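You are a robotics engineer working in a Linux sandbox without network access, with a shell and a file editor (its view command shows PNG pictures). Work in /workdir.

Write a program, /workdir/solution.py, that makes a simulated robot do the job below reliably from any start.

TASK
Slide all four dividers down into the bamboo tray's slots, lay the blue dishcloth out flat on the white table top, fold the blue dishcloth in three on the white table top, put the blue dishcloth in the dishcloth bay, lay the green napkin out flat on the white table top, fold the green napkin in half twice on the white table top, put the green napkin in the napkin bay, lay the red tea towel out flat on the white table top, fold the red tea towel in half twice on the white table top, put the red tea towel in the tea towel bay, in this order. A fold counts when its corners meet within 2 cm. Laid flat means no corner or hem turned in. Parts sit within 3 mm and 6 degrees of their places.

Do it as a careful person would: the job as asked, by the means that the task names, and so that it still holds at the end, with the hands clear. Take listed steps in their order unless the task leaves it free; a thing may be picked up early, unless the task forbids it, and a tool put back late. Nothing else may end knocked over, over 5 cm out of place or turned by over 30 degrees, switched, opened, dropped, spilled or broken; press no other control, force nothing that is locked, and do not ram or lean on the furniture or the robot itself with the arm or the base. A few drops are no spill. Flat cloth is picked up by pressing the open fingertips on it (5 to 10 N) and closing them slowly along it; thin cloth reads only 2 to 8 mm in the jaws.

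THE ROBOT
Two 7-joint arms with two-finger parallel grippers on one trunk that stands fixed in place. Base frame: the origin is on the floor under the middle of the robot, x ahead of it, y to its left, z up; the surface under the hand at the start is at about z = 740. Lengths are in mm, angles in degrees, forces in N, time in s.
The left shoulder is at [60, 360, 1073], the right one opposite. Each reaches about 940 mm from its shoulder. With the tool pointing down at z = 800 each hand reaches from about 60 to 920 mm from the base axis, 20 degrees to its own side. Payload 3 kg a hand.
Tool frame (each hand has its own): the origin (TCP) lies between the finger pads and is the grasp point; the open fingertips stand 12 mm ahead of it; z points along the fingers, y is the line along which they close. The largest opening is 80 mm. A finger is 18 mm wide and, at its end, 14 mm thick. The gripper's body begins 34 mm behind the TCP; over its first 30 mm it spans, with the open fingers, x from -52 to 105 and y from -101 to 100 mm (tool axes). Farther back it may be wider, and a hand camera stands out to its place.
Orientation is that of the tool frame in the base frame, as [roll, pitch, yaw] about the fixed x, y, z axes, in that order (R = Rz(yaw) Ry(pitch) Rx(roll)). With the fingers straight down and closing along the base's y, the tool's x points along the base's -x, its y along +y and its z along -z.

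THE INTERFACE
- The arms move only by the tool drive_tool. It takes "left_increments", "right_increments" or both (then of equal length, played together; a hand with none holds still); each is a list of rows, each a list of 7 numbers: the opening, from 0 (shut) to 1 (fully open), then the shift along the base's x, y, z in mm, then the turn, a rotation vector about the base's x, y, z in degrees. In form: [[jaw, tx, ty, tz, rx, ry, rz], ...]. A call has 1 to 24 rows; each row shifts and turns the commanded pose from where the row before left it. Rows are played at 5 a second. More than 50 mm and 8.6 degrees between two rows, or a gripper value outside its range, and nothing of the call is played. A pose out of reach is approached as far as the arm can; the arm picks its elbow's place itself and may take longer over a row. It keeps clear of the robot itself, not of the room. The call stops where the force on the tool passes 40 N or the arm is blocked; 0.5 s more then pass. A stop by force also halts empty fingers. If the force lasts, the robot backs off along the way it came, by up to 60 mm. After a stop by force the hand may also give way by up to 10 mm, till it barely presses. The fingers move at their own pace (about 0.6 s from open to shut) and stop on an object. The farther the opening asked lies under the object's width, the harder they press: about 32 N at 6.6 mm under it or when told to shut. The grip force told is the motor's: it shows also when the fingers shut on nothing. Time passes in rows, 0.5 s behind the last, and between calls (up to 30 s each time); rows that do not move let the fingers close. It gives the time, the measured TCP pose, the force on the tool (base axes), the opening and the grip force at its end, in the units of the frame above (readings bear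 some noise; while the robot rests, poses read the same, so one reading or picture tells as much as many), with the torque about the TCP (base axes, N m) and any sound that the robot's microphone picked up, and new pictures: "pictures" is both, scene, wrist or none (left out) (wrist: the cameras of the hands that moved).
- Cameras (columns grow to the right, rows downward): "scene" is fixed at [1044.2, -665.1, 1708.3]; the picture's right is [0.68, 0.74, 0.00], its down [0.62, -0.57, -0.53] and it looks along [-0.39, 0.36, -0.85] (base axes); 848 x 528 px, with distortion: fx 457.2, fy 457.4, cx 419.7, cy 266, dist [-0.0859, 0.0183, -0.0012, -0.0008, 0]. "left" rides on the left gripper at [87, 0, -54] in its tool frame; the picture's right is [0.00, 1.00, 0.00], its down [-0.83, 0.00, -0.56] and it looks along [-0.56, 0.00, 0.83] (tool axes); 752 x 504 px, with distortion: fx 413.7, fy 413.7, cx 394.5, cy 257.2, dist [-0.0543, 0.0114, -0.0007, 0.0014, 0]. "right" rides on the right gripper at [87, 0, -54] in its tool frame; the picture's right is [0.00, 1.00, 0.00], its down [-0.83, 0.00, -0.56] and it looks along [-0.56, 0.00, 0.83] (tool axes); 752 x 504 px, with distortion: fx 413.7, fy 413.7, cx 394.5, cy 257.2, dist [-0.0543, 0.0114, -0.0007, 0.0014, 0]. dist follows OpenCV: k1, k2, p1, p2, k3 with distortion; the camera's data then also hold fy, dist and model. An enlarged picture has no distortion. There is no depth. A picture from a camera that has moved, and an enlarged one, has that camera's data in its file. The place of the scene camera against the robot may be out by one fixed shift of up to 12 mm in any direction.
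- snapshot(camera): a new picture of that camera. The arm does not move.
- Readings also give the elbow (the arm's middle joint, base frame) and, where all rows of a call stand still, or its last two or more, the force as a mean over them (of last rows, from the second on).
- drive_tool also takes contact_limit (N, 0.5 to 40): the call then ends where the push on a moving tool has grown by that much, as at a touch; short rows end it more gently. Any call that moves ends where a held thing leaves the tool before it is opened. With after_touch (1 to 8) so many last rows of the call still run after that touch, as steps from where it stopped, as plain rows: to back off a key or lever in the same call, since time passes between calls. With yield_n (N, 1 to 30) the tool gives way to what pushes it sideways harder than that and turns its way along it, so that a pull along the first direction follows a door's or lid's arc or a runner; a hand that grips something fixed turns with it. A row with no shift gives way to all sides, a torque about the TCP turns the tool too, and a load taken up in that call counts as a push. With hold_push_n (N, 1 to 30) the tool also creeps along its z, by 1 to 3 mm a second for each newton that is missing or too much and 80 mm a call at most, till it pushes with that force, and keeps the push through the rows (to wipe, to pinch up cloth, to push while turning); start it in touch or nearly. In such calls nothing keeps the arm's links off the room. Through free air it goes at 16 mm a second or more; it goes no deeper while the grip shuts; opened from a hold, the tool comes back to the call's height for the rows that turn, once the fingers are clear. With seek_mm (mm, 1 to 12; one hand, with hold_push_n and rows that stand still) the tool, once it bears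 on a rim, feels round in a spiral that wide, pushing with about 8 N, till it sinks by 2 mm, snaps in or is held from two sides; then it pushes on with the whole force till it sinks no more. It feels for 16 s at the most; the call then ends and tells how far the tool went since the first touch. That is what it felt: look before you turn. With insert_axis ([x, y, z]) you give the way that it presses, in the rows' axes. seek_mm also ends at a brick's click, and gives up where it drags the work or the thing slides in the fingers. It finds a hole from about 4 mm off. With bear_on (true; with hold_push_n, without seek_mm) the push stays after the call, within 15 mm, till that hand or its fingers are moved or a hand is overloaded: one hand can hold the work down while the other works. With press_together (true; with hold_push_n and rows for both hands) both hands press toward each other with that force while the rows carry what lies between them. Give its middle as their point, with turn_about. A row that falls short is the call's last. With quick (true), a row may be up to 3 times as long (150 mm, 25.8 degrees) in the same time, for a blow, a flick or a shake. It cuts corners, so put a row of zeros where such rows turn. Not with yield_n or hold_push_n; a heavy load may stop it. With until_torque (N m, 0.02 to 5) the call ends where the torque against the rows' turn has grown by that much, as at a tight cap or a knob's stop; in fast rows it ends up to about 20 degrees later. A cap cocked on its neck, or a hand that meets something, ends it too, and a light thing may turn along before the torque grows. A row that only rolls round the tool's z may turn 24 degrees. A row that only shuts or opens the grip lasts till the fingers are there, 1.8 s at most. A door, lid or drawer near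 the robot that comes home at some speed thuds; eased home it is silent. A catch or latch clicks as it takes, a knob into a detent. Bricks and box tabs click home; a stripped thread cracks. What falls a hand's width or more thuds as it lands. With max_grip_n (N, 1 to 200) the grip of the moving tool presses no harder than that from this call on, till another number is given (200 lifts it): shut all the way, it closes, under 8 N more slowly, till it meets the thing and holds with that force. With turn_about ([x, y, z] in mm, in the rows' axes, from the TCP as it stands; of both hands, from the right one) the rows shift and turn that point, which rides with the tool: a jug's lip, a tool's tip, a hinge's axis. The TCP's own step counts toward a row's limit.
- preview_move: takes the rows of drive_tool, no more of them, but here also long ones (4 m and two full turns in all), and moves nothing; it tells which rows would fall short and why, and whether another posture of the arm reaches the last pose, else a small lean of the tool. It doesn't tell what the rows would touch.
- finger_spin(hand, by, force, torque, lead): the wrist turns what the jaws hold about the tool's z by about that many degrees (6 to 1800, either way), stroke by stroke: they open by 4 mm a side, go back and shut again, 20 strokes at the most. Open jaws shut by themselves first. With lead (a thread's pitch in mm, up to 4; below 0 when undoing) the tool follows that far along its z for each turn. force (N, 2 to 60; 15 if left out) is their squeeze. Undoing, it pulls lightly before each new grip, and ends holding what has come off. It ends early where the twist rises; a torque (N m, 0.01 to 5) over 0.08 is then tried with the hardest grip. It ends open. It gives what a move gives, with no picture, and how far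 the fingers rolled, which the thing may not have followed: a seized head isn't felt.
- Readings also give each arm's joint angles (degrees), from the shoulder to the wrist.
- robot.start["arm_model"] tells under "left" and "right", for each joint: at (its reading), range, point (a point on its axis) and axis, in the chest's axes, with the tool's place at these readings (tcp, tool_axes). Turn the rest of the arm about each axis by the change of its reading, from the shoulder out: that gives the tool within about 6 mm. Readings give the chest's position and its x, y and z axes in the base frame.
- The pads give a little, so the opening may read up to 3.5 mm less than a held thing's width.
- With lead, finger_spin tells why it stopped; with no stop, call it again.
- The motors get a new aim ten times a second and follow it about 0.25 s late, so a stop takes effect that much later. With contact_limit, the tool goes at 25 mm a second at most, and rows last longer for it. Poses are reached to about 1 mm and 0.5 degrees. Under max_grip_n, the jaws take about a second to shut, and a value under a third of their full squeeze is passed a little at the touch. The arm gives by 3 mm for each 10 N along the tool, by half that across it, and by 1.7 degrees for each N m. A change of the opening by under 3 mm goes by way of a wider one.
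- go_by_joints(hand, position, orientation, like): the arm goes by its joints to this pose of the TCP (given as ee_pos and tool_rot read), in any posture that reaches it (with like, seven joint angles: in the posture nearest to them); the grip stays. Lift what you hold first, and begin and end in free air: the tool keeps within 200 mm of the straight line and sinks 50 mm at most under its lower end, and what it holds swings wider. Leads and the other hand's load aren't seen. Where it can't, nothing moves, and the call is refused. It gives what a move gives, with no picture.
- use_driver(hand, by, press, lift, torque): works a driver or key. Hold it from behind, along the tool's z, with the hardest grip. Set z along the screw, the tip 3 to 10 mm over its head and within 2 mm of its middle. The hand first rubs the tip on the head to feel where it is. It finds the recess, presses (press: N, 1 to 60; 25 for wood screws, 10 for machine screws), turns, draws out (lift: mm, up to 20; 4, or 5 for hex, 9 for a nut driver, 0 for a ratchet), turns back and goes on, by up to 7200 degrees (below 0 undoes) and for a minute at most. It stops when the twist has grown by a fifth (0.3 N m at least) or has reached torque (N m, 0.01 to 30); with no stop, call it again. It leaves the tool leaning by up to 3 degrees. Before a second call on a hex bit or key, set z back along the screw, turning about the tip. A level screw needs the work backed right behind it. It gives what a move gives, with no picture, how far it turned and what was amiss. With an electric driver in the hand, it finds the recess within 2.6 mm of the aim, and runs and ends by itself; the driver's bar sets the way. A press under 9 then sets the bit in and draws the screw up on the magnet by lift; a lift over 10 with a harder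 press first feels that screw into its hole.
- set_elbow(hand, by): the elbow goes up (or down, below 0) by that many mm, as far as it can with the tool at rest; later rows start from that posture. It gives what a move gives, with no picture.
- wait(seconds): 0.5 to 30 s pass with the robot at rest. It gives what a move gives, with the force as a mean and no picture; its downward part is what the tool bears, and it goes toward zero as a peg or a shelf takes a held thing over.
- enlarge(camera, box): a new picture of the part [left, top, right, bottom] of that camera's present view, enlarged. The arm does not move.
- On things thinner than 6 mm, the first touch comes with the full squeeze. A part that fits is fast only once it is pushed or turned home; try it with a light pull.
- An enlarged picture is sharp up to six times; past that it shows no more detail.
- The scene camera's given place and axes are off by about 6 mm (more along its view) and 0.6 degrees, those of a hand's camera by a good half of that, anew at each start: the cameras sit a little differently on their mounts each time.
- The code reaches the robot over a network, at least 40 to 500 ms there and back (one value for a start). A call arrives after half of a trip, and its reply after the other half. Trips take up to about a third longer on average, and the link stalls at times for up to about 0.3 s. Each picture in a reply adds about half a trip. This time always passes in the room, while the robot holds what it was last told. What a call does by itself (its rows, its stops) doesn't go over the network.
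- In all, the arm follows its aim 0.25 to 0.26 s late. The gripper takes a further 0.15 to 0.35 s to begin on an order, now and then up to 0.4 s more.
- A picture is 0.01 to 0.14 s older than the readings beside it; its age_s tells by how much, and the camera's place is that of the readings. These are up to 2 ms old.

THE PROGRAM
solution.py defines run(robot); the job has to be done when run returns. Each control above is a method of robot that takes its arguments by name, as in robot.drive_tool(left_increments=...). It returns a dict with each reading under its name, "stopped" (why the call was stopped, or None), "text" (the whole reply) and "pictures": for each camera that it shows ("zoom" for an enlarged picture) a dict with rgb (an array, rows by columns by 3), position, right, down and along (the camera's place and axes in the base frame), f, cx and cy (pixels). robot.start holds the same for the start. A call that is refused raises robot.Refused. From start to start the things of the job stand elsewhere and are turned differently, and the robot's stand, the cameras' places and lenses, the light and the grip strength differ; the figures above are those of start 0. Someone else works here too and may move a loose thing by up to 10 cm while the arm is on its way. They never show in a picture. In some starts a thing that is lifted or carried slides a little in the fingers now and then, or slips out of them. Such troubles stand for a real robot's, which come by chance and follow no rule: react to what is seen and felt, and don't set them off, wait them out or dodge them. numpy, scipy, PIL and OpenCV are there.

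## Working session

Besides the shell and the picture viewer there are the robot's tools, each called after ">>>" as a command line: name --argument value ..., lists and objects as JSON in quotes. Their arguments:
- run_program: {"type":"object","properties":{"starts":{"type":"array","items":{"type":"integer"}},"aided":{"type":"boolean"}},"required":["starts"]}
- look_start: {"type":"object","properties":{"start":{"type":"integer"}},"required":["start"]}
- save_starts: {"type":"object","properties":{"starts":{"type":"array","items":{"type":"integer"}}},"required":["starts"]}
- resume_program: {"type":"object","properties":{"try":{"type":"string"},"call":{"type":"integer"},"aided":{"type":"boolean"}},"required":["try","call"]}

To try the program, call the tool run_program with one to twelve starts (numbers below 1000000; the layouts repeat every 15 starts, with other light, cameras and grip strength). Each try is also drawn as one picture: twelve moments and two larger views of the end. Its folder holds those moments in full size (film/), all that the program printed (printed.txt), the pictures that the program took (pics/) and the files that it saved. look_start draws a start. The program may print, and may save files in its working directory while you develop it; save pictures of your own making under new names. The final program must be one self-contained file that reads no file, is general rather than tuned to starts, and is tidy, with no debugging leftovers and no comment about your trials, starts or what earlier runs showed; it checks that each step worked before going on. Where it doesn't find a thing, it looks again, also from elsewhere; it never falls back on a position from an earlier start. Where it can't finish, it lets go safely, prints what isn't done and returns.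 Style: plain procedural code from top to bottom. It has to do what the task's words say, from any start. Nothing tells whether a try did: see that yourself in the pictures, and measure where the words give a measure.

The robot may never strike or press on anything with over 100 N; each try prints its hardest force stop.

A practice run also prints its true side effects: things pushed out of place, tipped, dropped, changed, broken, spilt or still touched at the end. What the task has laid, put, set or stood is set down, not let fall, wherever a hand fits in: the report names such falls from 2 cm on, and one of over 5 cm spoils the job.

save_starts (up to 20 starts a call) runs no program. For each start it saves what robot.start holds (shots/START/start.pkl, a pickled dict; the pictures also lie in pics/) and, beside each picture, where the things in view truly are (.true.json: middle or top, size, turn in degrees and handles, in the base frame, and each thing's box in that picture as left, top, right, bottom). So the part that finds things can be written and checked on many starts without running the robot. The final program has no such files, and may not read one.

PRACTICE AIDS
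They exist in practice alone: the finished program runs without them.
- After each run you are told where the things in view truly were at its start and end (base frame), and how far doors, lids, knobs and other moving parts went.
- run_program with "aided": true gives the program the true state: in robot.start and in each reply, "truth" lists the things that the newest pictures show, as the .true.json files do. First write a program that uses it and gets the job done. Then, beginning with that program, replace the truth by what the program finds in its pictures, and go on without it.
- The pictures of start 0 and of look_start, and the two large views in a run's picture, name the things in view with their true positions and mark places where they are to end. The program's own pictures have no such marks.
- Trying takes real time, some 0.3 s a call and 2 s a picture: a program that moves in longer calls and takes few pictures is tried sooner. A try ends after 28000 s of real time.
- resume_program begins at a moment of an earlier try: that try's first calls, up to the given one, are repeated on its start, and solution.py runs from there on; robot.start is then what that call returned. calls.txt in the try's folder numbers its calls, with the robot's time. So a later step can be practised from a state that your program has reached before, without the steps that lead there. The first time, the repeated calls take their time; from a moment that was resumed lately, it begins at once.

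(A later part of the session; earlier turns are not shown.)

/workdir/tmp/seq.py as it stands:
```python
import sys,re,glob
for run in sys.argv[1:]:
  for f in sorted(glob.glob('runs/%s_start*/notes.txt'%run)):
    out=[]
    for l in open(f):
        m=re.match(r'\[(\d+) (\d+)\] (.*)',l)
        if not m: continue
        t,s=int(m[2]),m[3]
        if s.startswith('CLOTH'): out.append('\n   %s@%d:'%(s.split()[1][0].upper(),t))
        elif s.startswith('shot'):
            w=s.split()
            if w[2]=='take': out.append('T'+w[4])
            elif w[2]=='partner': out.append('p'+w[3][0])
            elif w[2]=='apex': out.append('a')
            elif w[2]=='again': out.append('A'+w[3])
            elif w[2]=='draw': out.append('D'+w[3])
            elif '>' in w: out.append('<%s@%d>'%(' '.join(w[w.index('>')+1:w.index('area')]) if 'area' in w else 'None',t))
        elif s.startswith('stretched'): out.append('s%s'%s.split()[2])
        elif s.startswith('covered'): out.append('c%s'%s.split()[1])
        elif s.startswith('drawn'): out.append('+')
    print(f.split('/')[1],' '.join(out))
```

View /workdir/tmp/m1.png

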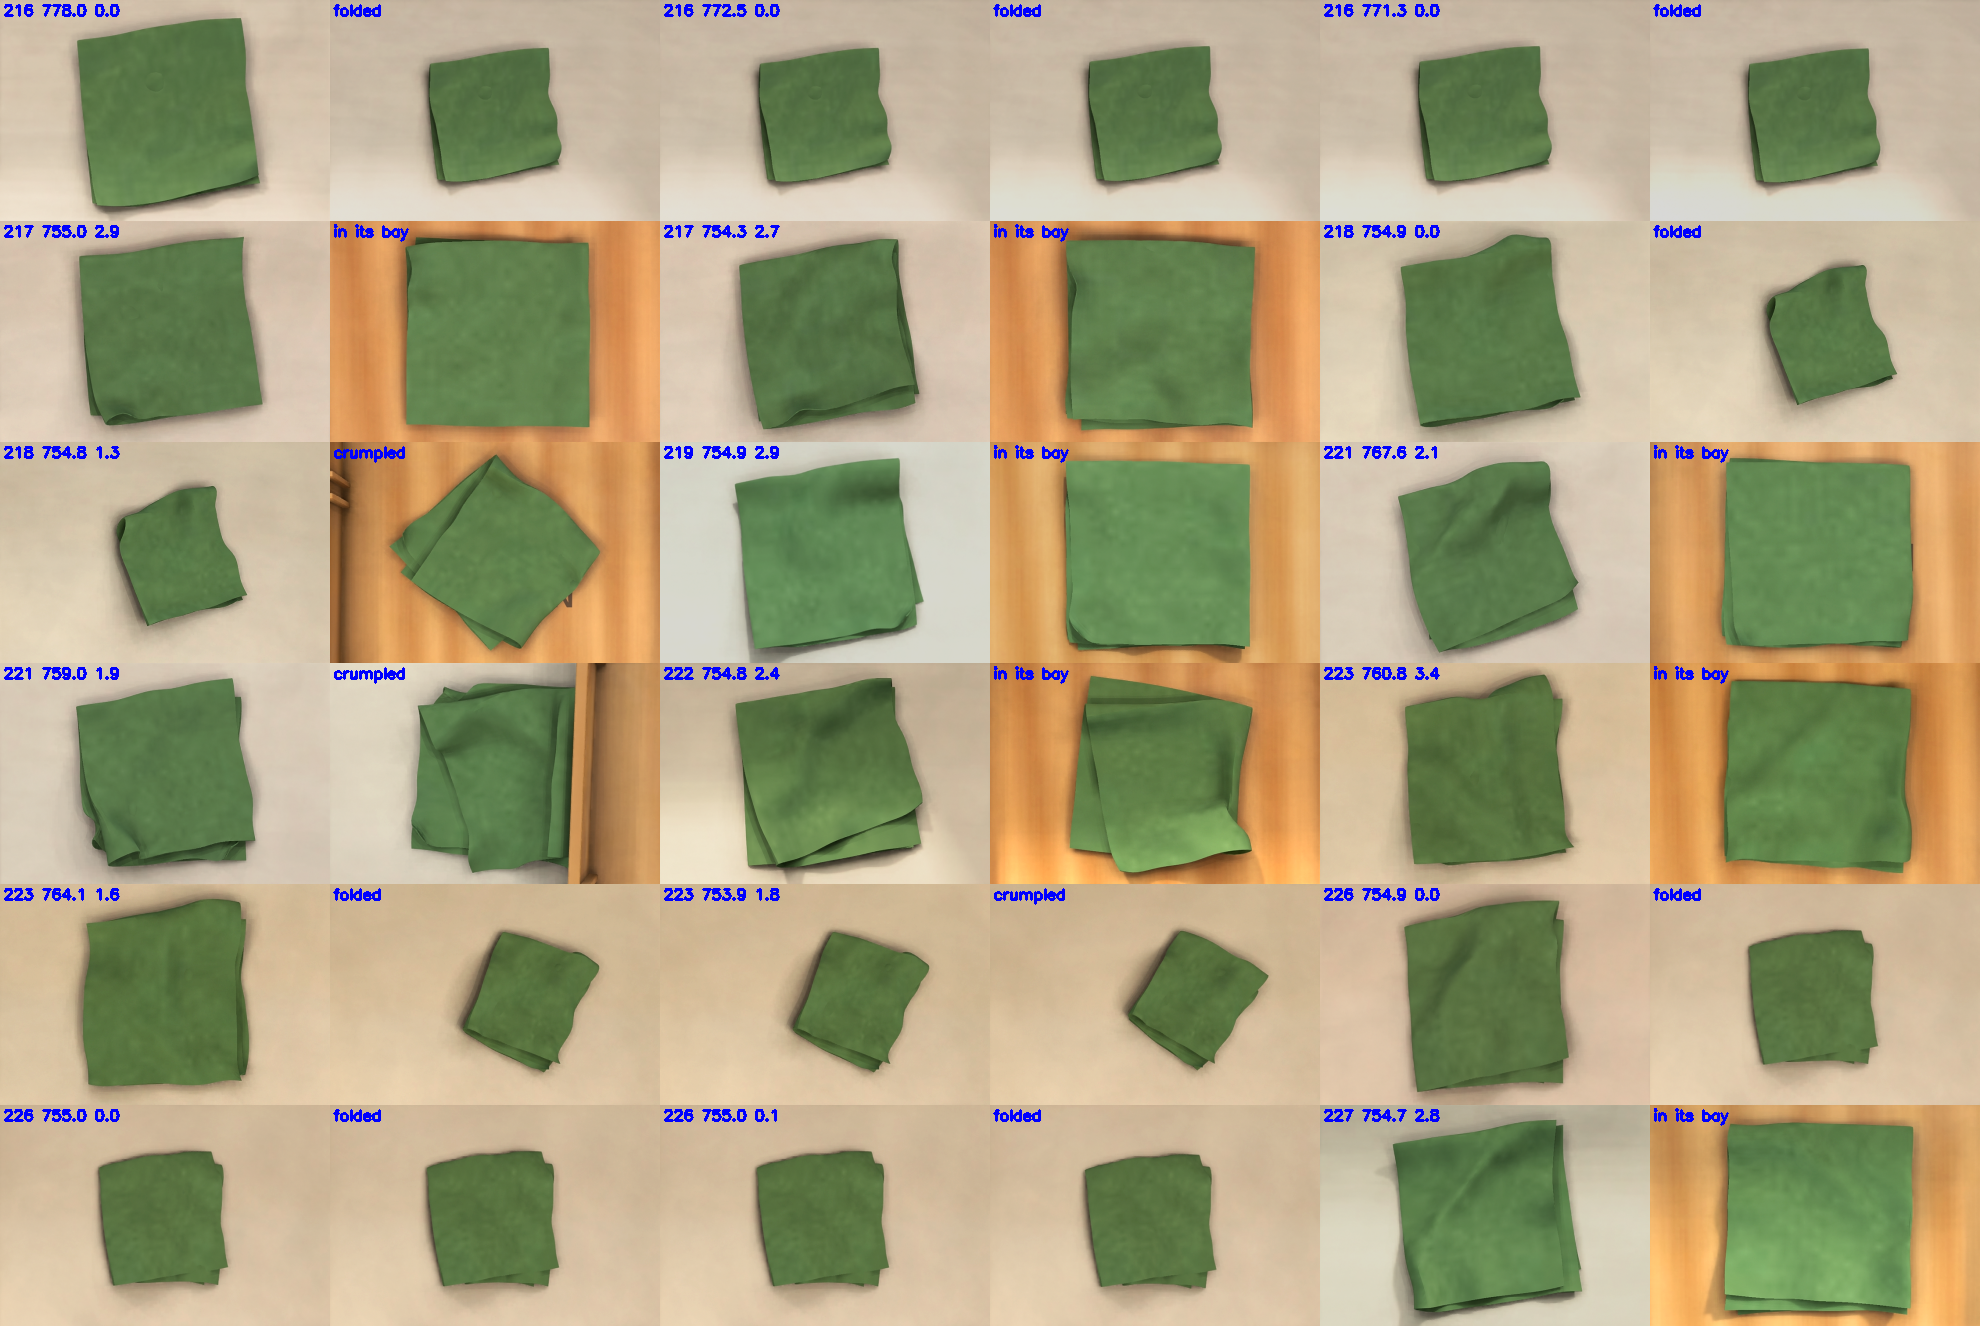

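```bash
cd /workdir && cat src/a_motion.py src/g_flatten.py
```

```text
import itertools
import math

import cv2
import numpy as np
from scipy import ndimage, optimize
from scipy.spatial.transform import Rotation

# Lengths are in mm, angles in degrees, forces in N; places are in the robot's base frame.
HANDS = ("left", "right")
DOWN = np.diag([-1.0, 1.0, -1.0])
UP = np.array([0.0, 0.0, 1.0])
SHOULDER = {"left": np.array([60.0, 360.0, 1073.0]), "right": np.array([60.0, -360.0, 1073.0])}
CAMERA_IN_TOOL = np.array([87.0, 0.0, -54.0])
CAMERA_PITCH = 34.3
FINGERTIP = 12.0
TABLE = 740.0
TIME_LIMIT = 2300.0

state = {}


# ---------------------------------------------------------------- geometry

def unit(v):
    return np.asarray(v, float) / max(np.linalg.norm(v), 1e-9)


def heading(angle):
    return np.array([math.cos(math.radians(angle)), math.sin(math.radians(angle)), 0.0])


def bearing(v):
    return math.degrees(math.atan2(v[1], v[0]))


def wrap(angle, period=360.0):
    return (angle + period / 2) % period - period / 2


def turn(axis, angle):
    return Rotation.from_rotvec(unit(axis) * angle, degrees=True).as_matrix()


def at(p, z):
    return np.array([p[0], p[1], z], float)


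def tool(yaw, lean=0.0, toward=0.0):
    """Fingers down, turned by yaw, their tips then swung by lean toward the given bearing."""
    return turn(heading(toward - 90), lean) @ turn(UP, yaw) @ DOWN


def reach_margin(hand, p, R):
    """How much farther the arm could stretch at this tool pose."""
    flange = np.asarray(p) - 207 * R[:, 2] - SHOULDER[hand]
    along = flange @ R[:, 2]
    return 700 - math.hypot(along, np.linalg.norm(flange - along * R[:, 2]) - 88)


# ---------------------------------------------------------------- motion

def position(hand):
    return np.array(state["reply"][hand + "_ee_pos"], float)


def orientation(hand):
    return Rotation.from_euler("xyz", state["reply"][hand + "_tool_rot"], degrees=True).as_matrix()


def opening(hand):
    return state["reply"][hand + "_grip_width"]


def aim(hand):
    return state["aim"][hand]


def time_left():
    return state["reply"]["time"] < TIME_LIMIT


def take_reply(reply):
    """Keep the newest readings, and hold the tracked aim of each hand close to where it really is."""
    state["reply"] = reply
    for hand in HANDS:
        p, R, jaw = aim(hand)
        miss = position(hand) - p
        twist = Rotation.from_matrix(orientation(hand) @ R.T).as_rotvec()
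        gain = 1.0 if np.linalg.norm(miss) > 2.5 or np.linalg.norm(twist) > 0.02 else 0.3
        state["aim"][hand] = (p + gain * miss, Rotation.from_rotvec(gain * twist).as_matrix() @ R, jaw)
    return reply


def way(hand, p=None, R=None, jaw=None, speed=240.0, rows=1):
    """A waypoint of one hand; what is left out stays as it is. jaw is the opening in mm."""
    return {hand: (p, R, jaw), "speed": speed, "rows": rows}


def both(*ways):
    """Waypoints of different hands, to be reached together."""
    joined = {key: value for w in ways for key, value in w.items()}
    return {**joined, "speed": min(w["speed"] for w in ways), "rows": max(w["rows"] for w in ways)}


def yaw_and_swing(hand, R):
    """An orientation as a turn about the vertical, within the wrist's range, followed by a swing of the fingers."""
    quaternion = Rotation.from_matrix(R @ DOWN).as_quat()
    middle = 40.0 if hand == "right" else -40.0
    yaw = middle + wrap(2 * bearing(quaternion[[3, 2]]) - middle)
    return np.r_[yaw, Rotation.from_matrix(R @ tool(yaw).T).as_rotvec(degrees=True)]


def go(*ways, pictures=None, tries=3, **options):
    """Drive through the waypoints in as few calls as possible; a plain move that falls short is taken up again."""
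    hands = [h for h in HANDS if any(h in w for w in ways)]
    quick = any(w["speed"] > 250 for w in ways)
    now = dict(state["aim"])
    steps = []
    for w in ways:
        legs, count = {}, w["rows"]
        for h in hands:
            goal = [now[h][i] if v is None else v for i, v in enumerate(w.get(h, (None,) * 3))]
            legs[h] = [np.r_[p, yaw_and_swing(h, R), jaw] for p, R, jaw in (now[h], goal)]
            change = legs[h][1] - legs[h][0]
            count = max(count, math.ceil(np.linalg.norm(change[:3]) * 5 / w["speed"] - 1e-6),
                        math.ceil(1.1 * np.linalg.norm(change[3:7]) / (8.0 * max(1.0, w["speed"] / 250))))
        for k in range(count):
            rows = {}
            for h, (first, last) in legs.items():
                v = first + (last - first) * (k + 1) / count
                R = Rotation.from_rotvec(v[4:7], degrees=True).as_matrix() @ tool(v[3])
                spin = Rotation.from_matrix(R @ now[h][1].T).as_rotvec(degrees=True)
                rows[h] = [float(np.clip(v[7] / 80, 0, 1)), *map(float, v[:3] - now[h][0]), *map(float, spin)]
                now[h] = (v[:3], R, v[7])
            steps.append((rows, dict(now)))
    for first in range(0, len(steps), 24):
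        part = steps[first:first + 24]
        arguments = {h + "_increments": [rows[h] for rows, _ in part] for h in hands}
        if pictures and first + 24 >= len(steps):
            arguments["pictures"] = pictures
        state["aim"] = {**state["aim"], **{h: part[-1][1][h] for h in hands}}
        reply = take_reply(state["robot"].drive_tool(**arguments, **options, **({"quick": True} if quick else {})))
        if reply["stopped"]:
            break
        misses = [max(np.linalg.norm(position(h) - aims[h][0]) for h in hands) for _, aims in part]
        if misses[-1] > 15 and tries > 1 and not options:
            note("short", np.round(misses), tries)
            rest = steps[first + int(np.argmin(misses)):]
            return go(*[both(*[way(h, *aims[h]) for h in hands]) for _, aims in rest], pictures=pictures, tries=tries - 1)
    return reply


def begin(robot):
    state.update(robot=robot, reply=robot.start, aim={}, filled=[], white={}, mount={h: np.zeros(6) for h in HANDS})
    for hand in HANDS:
        shut = robot.start[hand + "_finger_force"] > 5
        state["aim"][hand] = (position(hand), orientation(hand), 0.0 if shut else min(opening(hand), 80.0))


def camera_pose(p, yaw, tilt=0.0):
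    """The tool pose that puts a hand's camera at p, looking down; tilt swings its view toward yaw."""
    R = tool(yaw, tilt - CAMERA_PITCH, yaw)
    return np.asarray(p, float) - R @ CAMERA_IN_TOOL, R


def park(hand):
    side = 1 if hand == "left" else -1
    return way(hand, [420, 470 * side, 1050], tool(0), speed=450)


def unwind(hand):
    """Bring an arm whose shoulder has wound itself round, or is about to, back to its plain posture; the hand has to be in free air."""
    _, forward, twist = state["reply"][hand + "_joint angles"][:3]
    if abs(twist) > (60 if forward > -10 else 33):
        note("unwind", hand, state["reply"][hand + "_joint angles"])
        try:
            take_reply(state["robot"].go_by_joints(hand=hand, position=[630, 340 if hand == "left" else -340, 1010],
                                                   orientation=[180, 0, 180], like=[0, 10, 0, 115, 0, 55, 0]))
        except state["robot"].Refused:
            pass


def viewpoint(hand, target, height, yaw, tilts=(0, 12, 24, 34)):
    """A tool pose in reach from which the camera has the target in view, as steeply as can be."""
    inward = unit(at(SHOULDER[hand] - at(target, 0), 0))
    for shift in range(0, 600, 20):
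        for tilt in tilts:
            eye = at(target, TABLE + height) - heading(yaw) * height * math.tan(math.radians(tilt)) * 0.85
            p, R = camera_pose(eye + shift * inward, yaw, tilt)
            if reach_margin(hand, p, R) > 8:
                return p, R
    return p, R


# ---------------------------------------------------------------- laying a cloth out flat

SPREAD_AXIS = {"left": 90, "right": 72}


def is_flat(name, outline):
    """Whether the outline is that of the whole cloth, with all four corners out, and the cloth lies well for folding."""
    short, long = CLOTHS[name]["sides"]
    corners = quadrangle_of(outline)
    misfit = min(np.abs(side_lengths(corners) - [a, b, a, b]).max() for a, b in ((short, long), (long, short)))
    sharp = [c["tip"] for c in corners_of(outline, np.zeros(len(outline), bool), CLOTHS[name]["leg"]) if c["rating"] > 0.6]
    out = [np.linalg.norm(outline - c, axis=1).min() < 8.5 or any(np.linalg.norm(tip - c) < 13 for tip in sharp) for c in corners]
    return (misfit < 14 and departure(outline, corners)[0] < 11 and all(out) and area_of(outline) > 0.955 * short * long
            and corners[:, 0].min() > state["edge"] and first_fold_grip(name, outline) is not None)


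def has_dog_ear(name, outline):
    """Whether the cloth lies spread out with no more than corners turned in."""
    return area_of(outline) > 0.93 * np.prod(CLOTHS[name]["sides"]) and 8.5 < departure(outline, quadrangle_of(outline))[1] < 50


def rate(name, corners, shunned, on_top):
    """Give each corner its worth and the way to pinch it: on its top layer, or else astride all its layers.

    shunned lists the places at which pinches have missed."""
    for corner in corners:
        misses = sum(np.linalg.norm((corner["tip"] - p)[:2]) < 15 for p in shunned)
        single = on_top and corner["angle"] > 65
        corner["worth"] = (corner["rating"] + 0.05) * 0.35 ** misses
        corner["gap"] = CLOTHS[name]["gap"] if single else 60
        corner["depth"] = (corner["gap"] / 2 + 13 if single else 18) + np.clip((88 - corner["angle"]) / 5, 0, 8) + 5 * min(misses, 2)
    return corners


def corners_from(name, outline, cut, origin):
    """The outline's corners and its point farthest from the origin; each tells how far out it lies, from 0 to 1."""
    corners = corners_of(outline, cut, CLOTHS[name]["leg"])[:8]
    distances = np.linalg.norm((outline - origin)[:, :2], axis=1) * (outline[:, 0] > state["edge"] + 25)
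    k = distances.argmax()
    if not cut[k]:
        around = outline.take(range(k - 35, k + 36), 0, mode="wrap").mean(0)
        corners.append({"tip": outline[k], "inward": bearing(around - outline[k]), "angle": 66, "rating": 0.08})
    return [{**corner, "out": np.linalg.norm((corner["tip"] - origin)[:2]) / max(distances[k], 1)} for corner in corners]


def blunt_corners(outline):
    """The four corners of a cloth that lies nearly flat; the bluntest has the best rating."""
    corners = quadrangle_of(outline)
    tips = (corners + outline[np.linalg.norm(outline[:, None] - corners, axis=2).argmin(0)]) / 2
    bluntest = np.linalg.norm(tips - corners, axis=1).argmax()
    return [{"tip": tip, "inward": bearing(middle_of(outline) - tip), "angle": 88, "rating": 6 if k == bluntest else 0.5, "out": 1.0}
            for k, tip in enumerate(tips)]


def corner_pose(hand, corner, toward=None, lean=0):
    """The spot and orientation at which a hand pinches a corner, or None; toward is the yaw that leaves it untwisted."""
    spot = at(corner["tip"] + (corner["depth"] - lean / 3 * (corner["gap"] == 60)) * heading(corner["inward"]), TABLE)
    middle = bearing(spot - SHOULDER[hand]) - 45 * SIDE[hand]
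    toward = middle if toward is None else toward
    wanted = toward + wrap(corner["inward"] - toward)
    yaw = np.clip(wanted, max(middle - 155, -40 * SIDE[hand] - 175), min(middle + 155, -40 * SIDE[hand] + 175))
    R = leaning(hand, spot, yaw, lean * (abs(wrap(yaw - toward)) < 80))
    on_table = spot[0] - abs(heading(yaw)[1]) * (corner["gap"] / 2 + 7) > state["edge"] + 6 and not inside_tray(spot, 60)
    return (spot, R) if R is not None and on_table and abs(yaw - wanted) < 25 else None


def hands_fit(poses):
    """Whether both hands can stand at these spots without meeting."""
    if any(pose is None for pose in poses.values()):
        return False
    chord = at(sum(SIDE[hand] * (spot - 110 * R[:, 2]) for hand, (spot, R) in poses.items()), 0)
    facing = [-SIDE[hand] * unit(chord) @ R for hand, (_, R) in poses.items()]
    bulk = sum(max(55, 130 * abs(y) + 15 * abs(x), 115 * x + 30 * abs(y)) for x, y, _ in facing)
    arms = np.interp(bearing(chord), [0, 45, 90, 135, 180], [228, 111, 111, 168, 261])
    return 3 < bearing(chord) < 177 and np.linalg.norm(chord) > max(bulk, arms) + 18


def like_a_side(name, distance):
    """How well a distance between two corners fits a side of the cloth, from 0 to 1; the long side counts for more."""
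    return max(weight * math.exp(-((distance - side + 8) / 28) ** 2) for side, weight in zip(CLOTHS[name]["sides"], (0.6, 1.0)))


def best_pair(name, corners):
    """The two corners that promise most when taken with both hands, as {hand: (corner, pose)}; empty if none do."""
    best = (0.12, {})
    for (right, left), lean in itertools.product(itertools.permutations(corners, 2), (0, 9, 17)):
        distance, axis = np.linalg.norm(left["tip"] - right["tip"]), axis_from(right["tip"], left["tip"])
        fit = like_a_side(name, distance) + 0.2 * (not CLOTHS[name]["beside"])
        merit = right["worth"] * left["worth"] * fit * (distance > 185) * (1 - lean / 100)
        if merit > best[0]:
            poses = {"left": corner_pose("left", left, axis - 180, lean), "right": corner_pose("right", right, axis, lean)}
            if hands_fit(poses):
                best = (merit, {"left": (left, poses["left"]), "right": (right, poses["right"])})
    return best[1]


def best_single(corners, power):
    """The corner that promises most for one hand, as best_pair gives them; power tells how much lying far out counts."""
    for corner in sorted(corners, key=lambda c: -c["worth"] * c["out"] ** power):
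        for hand in sorted(HANDS, key=lambda h: np.linalg.norm(corner["tip"] - SHOULDER[h])):
            pose = corner_pose(hand, corner)
            if pose is not None and corner["worth"] > 0.04:
                return {hand: (corner, pose)}
    return {}


def best_partner(name, corners, holder, for_side):
    """The corner that the free hand had best take; for_side is the rating over which one at a side's distance beats the farthest."""
    hand, held = OTHER[holder], at(position(holder), TABLE)

    def merit(corner):
        distance = np.linalg.norm(corner["tip"] - held) + 12
        return corner["worth"] * ((corner["rating"] > for_side) * like_a_side(name, distance) + 0.3 * corner["out"] ** 10) * (distance > 150)

    for corner, lean in itertools.product(sorted(corners, key=merit, reverse=True), (0, 9, 17, 22)):
        ends = {hand: corner["tip"], holder: held}
        pose = corner_pose(hand, corner, axis_from(ends["right"], ends["left"]) - 90 - 90 * SIDE[hand], lean)
        if merit(corner) > 0.001 and hands_fit({hand: pose, holder: (held, orientation(holder))}):
            return {hand: (corner, pose)}
    return {}


def pinch_corners(chosen, shunned):
    """Pinch the chosen corners and try the hold. Gives the rating of what each hand holds; a missed place is shunned."""
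    gaps = {hand: corner["gap"] for hand, (corner, _) in chosen.items()}
    pinch({hand: pose for hand, (_, pose) in chosen.items()}, gaps)
    arrived = {hand: np.linalg.norm(position(hand) - spot) < 35 for hand, (_, (spot, _)) in chosen.items()}
< truncated lines 323-351 >
...   p = aim(hand)[0]
    return carry(hand, at(p, TABLE + 38 + 32 * inside_tray(p, 130)), tool(yaw, 20, yaw))


def corner_of_tail(name, outline, cut, holder, shunned, on_top):
    """The corner to take of a cloth that was drawn out by one hand, as best_partner gives it."""
    held, (short, long) = at(position(holder), TABLE), CLOTHS[name]["sides"]
    corners = rate(name, corners_from(name, outline, cut, held), shunned, on_top)
    by_corner = np.linalg.norm(outline - held, axis=1).max() > 0.765 * math.hypot(short, long)
    for corner in corners:
        if by_corner and CLOTHS[name]["beside"] and corner["out"] > 0.97:
            k = np.linalg.norm(outline - corner["tip"], axis=1).argmin() + CLOTHS[name]["beside"] * SIDE[holder]
            tip = outline[k % len(outline)]
            corner.update(tip=tip, inward=bearing(held - tip), gap=44, depth=24 + 5 * len(shunned), rating=0.01, beside=True)
    return best_partner(name, corners, holder, 0.72 if by_corner and short == long else 1)


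def corner_of_flap(name, view, outline, cut, holder, shunned):
    """The corner to take of a cloth that was spread out double: that of its upper flap, as far as the checks tell."""
    held, (short, long) = at(position(holder), TABLE), CLOTHS[name]["sides"]
    outward = SPREAD_AXIS[holder] + 90
    corners = [corner for aside in (-22, 22) for corner in corners_from(name, outline, cut, held - 3000 * heading(outward + aside))
               if (corner["tip"] - held) @ heading(outward) > 90]
    for corner in rate(name, corners, shunned, short == long):
        corner["out"] = 0.85
        if short < long:
            change = wrap(weave_of(view, outline, corner["tip"]) - weave_of(view, outline, middle_of(outline)), 90)
            corner["worth"] *= 0.02 + math.exp(-(change / 6) ** 2)
    return best_partner(name, corners, holder, -1)


def take_partner(name, holder, on_top, spread_out):
    """Take a second corner of the drawn-out or spread-out cloth with the free hand. Gives the corner, or None."""
    hand, shunned = OTHER[holder], []
    yaw = yaw_and_swing(holder, aim(holder)[1])[0] - 32 * SIDE[holder] * spread_out
    while len(shunned) < 4 and has_cloth(holder):
        view = look(hand, (590, position(holder)[1] + 270 * SIDE[hand]), 480, -180 * SIDE[hand], lean_back(holder, yaw))
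        outline, cut = outline_of(view, name)
        if outline is None:
            break
        if spread_out:
            chosen = corner_of_flap(name, view, outline, cut, holder, shunned)
        else:
            chosen = corner_of_tail(name, outline, cut, holder, shunned, on_top)
        shot("%s %s" % ("apex" if spread_out else "partner", "B" if chosen and "beside" in chosen[hand][0] else on_top), outline, corners_of(outline, cut, CLOTHS[name]["leg"]), [c["tip"] for c, _ in chosen.values()])
        if not chosen:
            break
        if pinch_corners(chosen, shunned):
            return chosen[hand][0]
    return None


def hang_and_draw(name, hand):
    """Let the cloth hang from one hand, and draw it out over the table so that its other corners show; the hand keeps hold."""
    length, tail = math.hypot(*CLOTHS[name]["sides"]) - 16, -102 * SIDE[hand]
    end, R = work_place(710, SIDE[hand] * (length - 170)), tool(tail)

    def place(back, height, **pace):
        return carry(hand, over(end + back * heading(tail), R, height), R, **pace)

    p, now, _ = aim(hand)
    go(both(carry(hand, at([max(p[0], state["edge"] + 70), p[1]], max(p[2], TABLE + 0.8 * length)), now), park(OTHER[hand])),
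       place(length + 50, length + 40, speed=220), way(hand, rows=4))
    if has_cloth(hand):
        go(place(50, 34), place(0, 18, speed=150))


def stretch(name):
    """Lift the cloth with both hands and pull it straight between them. Gives their distance then, or 0 if that fails."""
    short, long = CLOTHS[name]["sides"]
    right, left = aim("right")[0], aim("left")[0]
    span, top = max(np.linalg.norm((left - right)[:2]) - 6, 130), (work_place(700), long + 5, 90)
    rise(HANDS, 70)
    if not bring(*swing(span, (work_place((left + right)[0] / 2), 130, axis_from(right, left)), top), hold(span, *top, rows=2)):
        note("stretched 0 0", [opening(h) for h in HANDS], (state["reply"]["stopped"] or "")[:70])
        return 0
    before = position("left") - position("right")
    more = max(math.hypot(short, long) - 10 - span, 10) / 2
    go(both(*[way(hand, aim(hand)[0] + SIDE[hand] * more * heading(90), speed=25) for hand in HANDS]), contact_limit=2.5)
    span += (position("left") - position("right") - before)[1] - 8
    note("stretched", round(np.linalg.norm((left - right)[:2])), round(span), [opening(h) for h in HANDS], (state["reply"]["stopped"] or "")[:70])
    return span * both_hold()


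def spread(name, span, holder):
    """Draw the hanging cloth out toward the far side, so that its lower corners show; only one hand keeps hold."""
    height, axis = min(CLOTHS[name]["sides"][1], 290) - 20, SPREAD_AXIS[holder]
    go(hold(span, work_place(530), height + 20, axis, speed=200), hold(span, work_place(530), height, axis, rows=2),
       hold(span, work_place(715), 36, axis, speed=200), hold(span, work_place(765), 12, axis, speed=150))
    spread_out = both_hold()
    if spread_out:
        let_go([OTHER[holder]])
    return spread_out


def share_on_table(name, span, length, even):
    """How much of the table behind a hem that is held at the near edge the cloth covers; the arms may hide a part of it.

    even tells that the cloth hung evenly, so that one side tells for the other. The scene camera's place is set right
    by where it shows the table's edge."""
    edge, y = state["edge"], work_place(0)[1]
    view = scene_view([work_place(x, side) for x, side in ((edge, -330), (1000, -330), (1000, 330), (edge, 330))])
    light = sample(view["logs"], project(view, plane_grid((edge - 44, edge + 44, y - 330, y + 500), TABLE))).mean((1, 2))
    view["position"] = np.subtract(view["position"], [np.abs(light[8:] - light[:-8]).argmax() - 40, 0, 0])
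    box = (edge + 20, edge + length, y - span / 2 - 50, y + span / 2 + 50)
    cloth = ndimage.binary_opening(table_map([view], box, TABLE + 3, 4, colour_test(name)) > 0.5)
    points = np.r_[plane_grid(box, TABLE, 4)[cloth | cloth[:, ::-1] & even], [position(hand) for hand in HANDS]]
    behind = plane_grid((edge + 55, edge + length - 80, y - span / 2 + 15, y + span / 2 - 15), TABLE, 4)
    return covers(cv2.convexHull(np.float32(points[:, :2]))[:, 0], behind).mean()


def draw_down(span, length, x):
    """Draw the hanging cloth down on the table, toward the robot, till its held hem is at x. Gives whether it got there."""
    start, end = work_place(880), work_place(min(x, 880 - length))
    shallow = min(150, (start - end)[0] + 12 - length)
    return (bring(hold(span, work_place(700), length + 10, 90), hold(span, start, length - 5, 90, speed=150),
                  hold(span, start, length - 5, 90, rows=3))
            and bring(hold(span, start - [shallow, 0, 0], length - 50, 90, speed=400), hold(span, end + [70, 0, 0], 32, 90, speed=300),
                      hold(span, end, 8, 90, speed=150)))


def lay_by_hem(name, span, length, even):
    """Lay the hanging cloth down, and let its held hem go past the table's near edge, where that falls open.

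    Where too little of it lies on the table to keep it there, it is laid farther in, or, if it is doubled, not at all.
    Gives whether it was laid."""
    brink = state["edge"] - 20
    if not draw_down(span, length, brink):
        return False
    covered = share_on_table(name, span, length, even)
    note("covered", covered, both_hold())
    laid = covered > 0.86 or (bring(hold(span, work_place(brink), 60, 90), hold(span, work_place(640), length, 90))
                              and covered > 0.5 and draw_down(span, length, brink + 130))
    if laid:
        let_go(HANDS)
    return laid


def lay_by_a_side(name, trust, layered):
    """Pass the held cloth from corner to corner till two of one side are held, and lay it down by them.

    Gives the length of the sides that then run away from the robot; None if it was set down anyhow."""
    short, long = CLOTHS[name]["sides"]
    weaker, spread_out, alone = min(trust, key=trust.get), False, 0
    for turns in range(6):
        held = [hand for hand in HANDS if has_cloth(hand)]
        if not held or alone > 1:
            break
        if len(held) == 1:
            if not spread_out:
                hang_and_draw(name, held[0])
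            corner = take_partner(name, held[0], layered and turns % 2 == 1, spread_out)
            trust[OTHER[held[0]]] = 1
            weaker = OTHER[held[0]] if spread_out or "beside" in (corner or {}) else held[0]
            alone = 0 if corner else alone + (not spread_out)
        span, spread_out = stretch(name) if both_hold() and trust[weaker] else 0, False
        if span > long + 8:
            spread_out = spread(name, span, OTHER[weaker])
            continue
        length = long if span < short - 10 else short
        if 145 < span < long - 6 and lay_by_hem(name, span, length, False):
            return length
        layered = layered or 0 < span < long
        if both_hold():
            let_go([weaker])
    set_down_cloth()
    return None


def whole_side(name, outline, cut):
    """The poses for pinching a nearly flat cloth along the side that is most surely whole, and the length that then hangs.

    The table's edge opens a dog-ear that lies under the near hem. One that has stayed there lies on top, so the cloth
    is turned round by its left side till it can be turned over by that corner."""
    short, long = CLOTHS[name]["sides"]
    corners = blunt_corners(outline)
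    turn_round = max(corners, key=lambda c: c["rating"])["tip"][0] < middle_of(outline)[0]
    if not has_dog_ear(name, outline):
        corners, turn_round = corners_of(outline, cut, CLOTHS[name]["leg"])[:6] + [{**c, "rating": 0.04} for c in corners], False
    best = (0.06, None)
    for right, left in itertools.permutations(corners, 2):
        (a, b), axis = (right["tip"], left["tip"]), axis_from(right["tip"], left["tip"])
        side = min(short, long, key=lambda length: abs(length - np.linalg.norm(b - a)))
        behind = (middle_of(outline) - a) @ heading(axis - 90) < 0
        ahead = heading(axis - 90 + 180 * behind)
        merit = (math.sqrt(right["rating"] * left["rating"]) * math.exp(-((np.linalg.norm(b - a) - side) / 12) ** 2) * (side / long) ** 2
                 * np.interp(axis, [-10, 45, 120, 190], [0.6, 1, 1, 0.4]) * (0.8 if behind else 30 if turn_round and axis < 45 else 1))
        square = ((outline - a) @ ahead).min() > -14 and covers(outline, [a + 11 * heading(axis), b - 11 * heading(axis)] + 55 * ahead).all()
        if merit > best[0] and square and min(a[0], b[0]) > state["edge"] + 8:
            poses = grip_across(np.array([a, a + 60 * ahead, b + 60 * ahead, b]), 1 / 2)
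            best = (merit, (poses, short + long - side)) if poses else best
    return best[1]


def lay_again(name, poses, length):
    """Lift a nearly flat cloth along one side, so that it hangs smooth, and lay it down anew. Gives what lay_by_a_side gives."""
    span = stretch(name) if take_across(poses, CLOTHS[name]["gap"], 8) else 0
    if 0 < span < CLOTHS[name]["sides"][1] and lay_by_hem(name, span, length, True):
        return length
    set_down_cloth()
    return None


def stroking(hand, start, end, yaw, lean):
    """The spot and orientation for a stroke of the shut fingers that keeps the gripper's body off the table, or None."""
    farthest = max(start, end, key=lambda p: np.linalg.norm(p - SHOULDER[hand]))
    body = np.array([(x, side * y, -34) for x, y in ((-32, 100), (32, 100), (105, 30)) for side in (-1, 1)])
    for angle in (yaw, -138 * SIDE[hand], -160 * SIDE[hand]):
        R = reaching(hand, over(farthest, DOWN), tool(angle, lean, angle))
        if (body @ R[2]).min() > -7 and reach_margin(hand, over(farthest, R), R) > 0:
            return start, R
    return None


def draw_smooth(name, outline, length):
    """Press the shut fingers on the far corners and draw the cloth away by them, which rolls out what lies behind."""
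    short = CLOTHS[name]["sides"][0]
    corners, (points, depths) = quadrangle_of(outline), inner_points(outline)
    near_hem = min(bay_place(name)[0], 590) - short / 6 if CLOTHS[name]["thirds"] else state["edge"] + (36 if length == short else 27)
    for back, farthest, lean in itertools.product((20, 80), (850, 835, 820, 805), (0, 10, 18)):
        poses, pulls = {}, {}
        for hand, corner in zip(HANDS, corners[[2, 1]]):
            spot = points[(np.linalg.norm(points - corner + [back, 14 * SIDE[hand], 0], axis=1) + 20 * np.maximum(12 - depths, 0)).argmin()]
            pull = min(np.clip(near_hem + length - corner[0], 20, 200), farthest - spot[0])
            pulls[hand] = np.array([pull, SIDE[hand] * (2 if pull > 30 else 8), 0])
            poses[hand] = stroking(hand, spot, spot + pulls[hand], (lean - 120) * SIDE[hand], lean)
        if hands_fit(poses):
            if press_on(poses, dict.fromkeys(HANDS, 4), 4):
                go(both(*[way(hand, aim(hand)[0] + pulls[hand], speed=60) for hand in HANDS]), hold_push_n=4)
            note("drawn", farthest, lean, pulls, state["reply"]["stopped"])
            rise(HANDS)
            return


def lay_out_flat(name, near, layered):
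    """Lay a cloth out and smooth it till it lies flat. Gives its outline, or None.

    layered tells that the cloth may lie doubled, corner on corner."""
    length, strokes, again, tries, shunned = None, 0, 0, 0, []
    clear_work_area(name)
    while time_left():
        outline, cut = find_cloth(name, near)
        if outline is None or is_flat(name, outline):
            return outline
        near, share = middle_of(outline), area_of(outline) / np.prod(CLOTHS[name]["sides"])
        overhangs = outline[:, 0].min() < state["edge"] + 4
        side = share > 0.68 and again < 3 and whole_side(name, outline, cut)
        if length and share > 0.5 and strokes < 1 + overhangs * (1 + 2 * (share > 0.9)):
            shot("draw %.2f" % share, outline)
            draw_smooth(name, outline, length)
            near, strokes = near + [40, 0, 0], strokes + 1
        elif side:
            shot("again %.2f" % share, outline, corners_of(outline, cut, CLOTHS[name]["leg"]), [p for p, _ in side[0].values()])
            length = lay_again(name, *side)
            near, strokes, again = work_place(620), 0, again + 1
        else:
            if tries and not shunned:
                clear_work_area(name)
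            trust, length = take_up(name, outline, cut, shunned, layered, tries), None
            if trust:
                length = lay_by_a_side(name, trust, layered)
                near, strokes, again, tries, shunned, layered = work_place(620), 0, 0, tries + 1, [], not length
    return None
```

```bash
cd /workdir && python3 tmp/seq.py 042 | cut -c1-900; for d in runs/041_start*; do echo -n "${d: -3}: "; grep -E "resting|pushed|folded once > folded " $d/notes.txt | sed -E 's/.*area [0-9]+ at (\[[^]]*\]).*/\1/; s/^\[[0-9 ]+\] //' | tr '\n' ' ' | cut -c1-330; echo; done; sed -n '339,343p' runs/042_start223/calls.log | cut -c1-400
```

```text
042_start216 
   G@74: T0.31 pB s255 pB s274 a s185 c0.98 D0.67 + A0.94 s229 c1.0 D0.73 + A0.98 s227 c1.0 D0.73 + A0.98 s229 c1.0 D0.74 + T0.98 s223 pF s208 c0.97 D0.73 + A0.94 s228 c1.0 D0.69 + A0.97 s227 c1.0 D0.73 + A0.98 s224 c1.0 D0.74 + T0.98 s213 c1.0 D0.70 + <flat@637> <flat@655> <folded once@685> <folded@740> <folded@774> <folded@812> <folded@851>
042_start217 
   G@76: T0.31 pB s289 a s196 c1.0 D0.76 + <flat@192> <folded once@218> <folded once@268> <crumpled@326> T0.23 pB s264 a s195 c1.0 D0.67 + <flat@436> <folded once@467> <folded@514> <in its bay@550> T0.25 pF pT T0.17 pF pT T0.16 pF s223 c1.0 D0.69 + <flat@767> <folded once@793> <folded@853> <in its bay@890>
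042_start218 
   G@107: T0.32 s335 a s246 pB s280 a a s200 c1.0 D0.78 + <flat@272> <folded once@303> <folded@351> <folded@382> <crumpled@424> T0.26 pF pT T0.16 pF pT T0.16 pF pT T0.20 pF pT T0.20 pF pT T0.22 pF pT T0.24
042_start219 
   G@75: T0.32 pB s286 a s188 c0.89 D0.56 + A0.72 s196 c1.0 D0.73 + A1.00 s199 c1.0 D0.73 + A1.01 s206 c1.0 D0.76 + <flat@321> <folded once@344> <folded@394> <in its bay@431> T0.25 pF pT T0.20 pF pT T0.19 pF s229 c0.27 pB pT s224 c0.21 pF s215 c0.23 pB s261 a
042_start220 
   R@96: T0.20 pF s329 c0.36 pT s339 c0.01 pF s374 pT s411 a pT s393 T0.50 pF pT s426 a s152 c0.9 T0.47 pF s433 a s215 c0.97 D0.68 + D0.70 + T0.80 pF s379 a s198 c0.66 D0.57 + T0.70 pF s434 a
042_start221 
   G@87: T0.32 pF s216 c0.98 D0.71 + A0.97 s195 c1.0 D0.76 + <flat@216> <folded once@242> <folded@296> <in its bay@337> T0.25 pF pT T0.24 pF pB s248 pB s241 c0.23 pB s264 a s194 c0.94 D0.76 + <flat@637> <folded once@662> <folded@713> <crumpled@755>
042_start222 
   G@70: T0.27 pB s279 a s198 c0.97 D0.69 + A1.00 s223 c1.0 D0.70 + <flat@230> <folded once@259> <folded@308> <in its bay@342> T0.26 pF pT T0.22 pF pT T0.20 pB s291 a s225 c0.05 pF s283 a s138 pF s291 a s199 c0.83 D0.59 + T0.61 pB pB s310 a
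042_start223 
   G@77: T0.35 pB pB s288 a s183 c0.97 T0.50 pB s293 a s208 c0.75 D0.66 + T0.73 pB s262 a a s197 c0.74 D0.70 + A0.80 s224 c0.96 D0.68 + <flat@473> <folded once@496> <folded@545> <in its bay@587> T0.25 pF pB s299 a s194 c0.99 D0.77 + <flat@728> <folded once@754> <folded@811> <folded@852> <crumpled@892>
042_start224 
   G@72: T0.28 pF s260 a s193 c0.25 pB s251 pT s223 c0.29 pF s221 c0.0 pT s201 c0.05 T0.17 pF pT T0.14 pF pT T0.15 pF pT T0.15 pF pT T0.16 pF pT T0.16 pF s248 pB s275 a s174 c1.0 D0.51 + T0.66
042_start225 
   R@103: T0.18 pF s438 a s205 c0.95 D0.60 + D0.75 + A0.75 s363 c1.0 D0.76 + <flat@279> <folded once@308> <folded@359>
042_start226 
   G@72: T0.28 pB s286 a s178 c1.0 D0.72 + <flat@174> <folded once@199> <folded@251> <folded@279> <folded@310> <folded@340> T0.25 T0.25 pF s228 c0.0 pT s236 c0.2 pB s239 c0.17 pB s264 a s168 c0.39 pB s259 T0.61 pF pT s250 pF s258 pB s259
042_start227 
   G@72: T0.29 pB pB s290 a s176 c1.0 D0.71 + <flat@200> <folded once@228> <folded@287> <in its bay@318> T0.25 T0.26 pF pT T0.21 pF pT T0.22 pF s185 c0.0 pT s221 c0.12 pB s254 pB s242 c0.09 pB s264 a T0.53 pF pT T0.25 pF
204: [683.2  51.2] pushed 756.8 10.7 None [650.6  52.7] pushed 757.2 4.2 None 

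205: [685.   48.7] pushed 754.9 4.5 None [641.5  53.1] [685.8  50.2] pushed 755.4 1.6 None [659.5  46.9] pushed 755.9 4.5 None 

206: [666.4  44.4] pushed 754.7 7.9 None [686.   44.7] pushed 754.8 4.1 None 

207: 
208: [641.9  61.3] [691.   48.4] pushed 755.3 3.1 None [656.3  40.7] pushed 755.9 6.5 None 

209: 
210: 
211: [647.6 -44.7] [649.8 -35.4] [649.7 -33.2] [694.4 -40. ] pushed 757.6 1.9 None 

212: [698.2 -52.2] pushed 754.8 4.3 None [658.2 -50.4] pushed 756.5 5.4 None 

213: 
214: [689.3  55.8] pushed 762.3 4.7 None [654.8  44.1] pushed 756.0 4.3 None 

215: [686.3  48.2] pushed 756.6 3.4 None [653.7  46.8] pushed 756.5 3.6 None 

339 real 1845 sim None enlarge rows 0 {'camera': 'right', 'box': [130, 150, 660, 504]}
340 real 1853 sim 837.8 drive_tool rows 24 {} | r [760.6, 4.6, 778.4] [179.7, -0.4, -112.3] f [-0.6, 0.2, -0.4] w 1.6 j [28, 93, -1, 7, 1, 80, -40] || stops so far: 2, the hardest at 40 N ## right hand out of reach, approached as far as the arm can: row 6 (row 6: joint 4 at its end (1 is at the shoulder); short by 7.0 mm and 2.0 degrees)
341 real 1856 sim 838.7 drive_tool rows 24 {} | r [760.2, 3.4, 779.1] [179.7, -0.4, -113.2] f [-0.5, 0.0, -0.2] w 1.6 j [28, 94, -1, 6, 1, 81, -39] || stops so far: 2, the hardest at 40 N ## right hand out of reach, approached as far as the arm can: row 1 (row 1: joint 4 at its end (1 is at the shoulder); short by 5.0 mm and 2.0 degrees)
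342 real 1859 sim 839.7 drive_tool rows 24 {} | r [761.0, 2.7, 779.3] [179.7, -0.4, -113.7] f [-0.1, -0.2, 0.1] w 1.6 j [27, 93, -1, 7, 1, 80, -39] || stops so far: 2, the hardest at 40 N ## right hand out of reach, approached as far as the arm can: row 1 (row 1: joint 4 at its end (1 is at the shoulder); short by 5.0 mm and 1.0 degrees)
343 real 1862 sim 840.7 drive_tool rows 10 {} | r [761.7, -2.6, 773.4] [179.7, -0.4, -113.6] f [0.7, -0.7, 0.0] w 1.6 j [27, 94, -1, 6, 1, 80, -39] || stops so far: 2, the hardest at 40 N ## right hand out of reach, approached as far as the arm can: row 1 (row 1: joint 4 at its end (1 is at the shoulder); short by 7.0 mm and 0.0 degrees)
```

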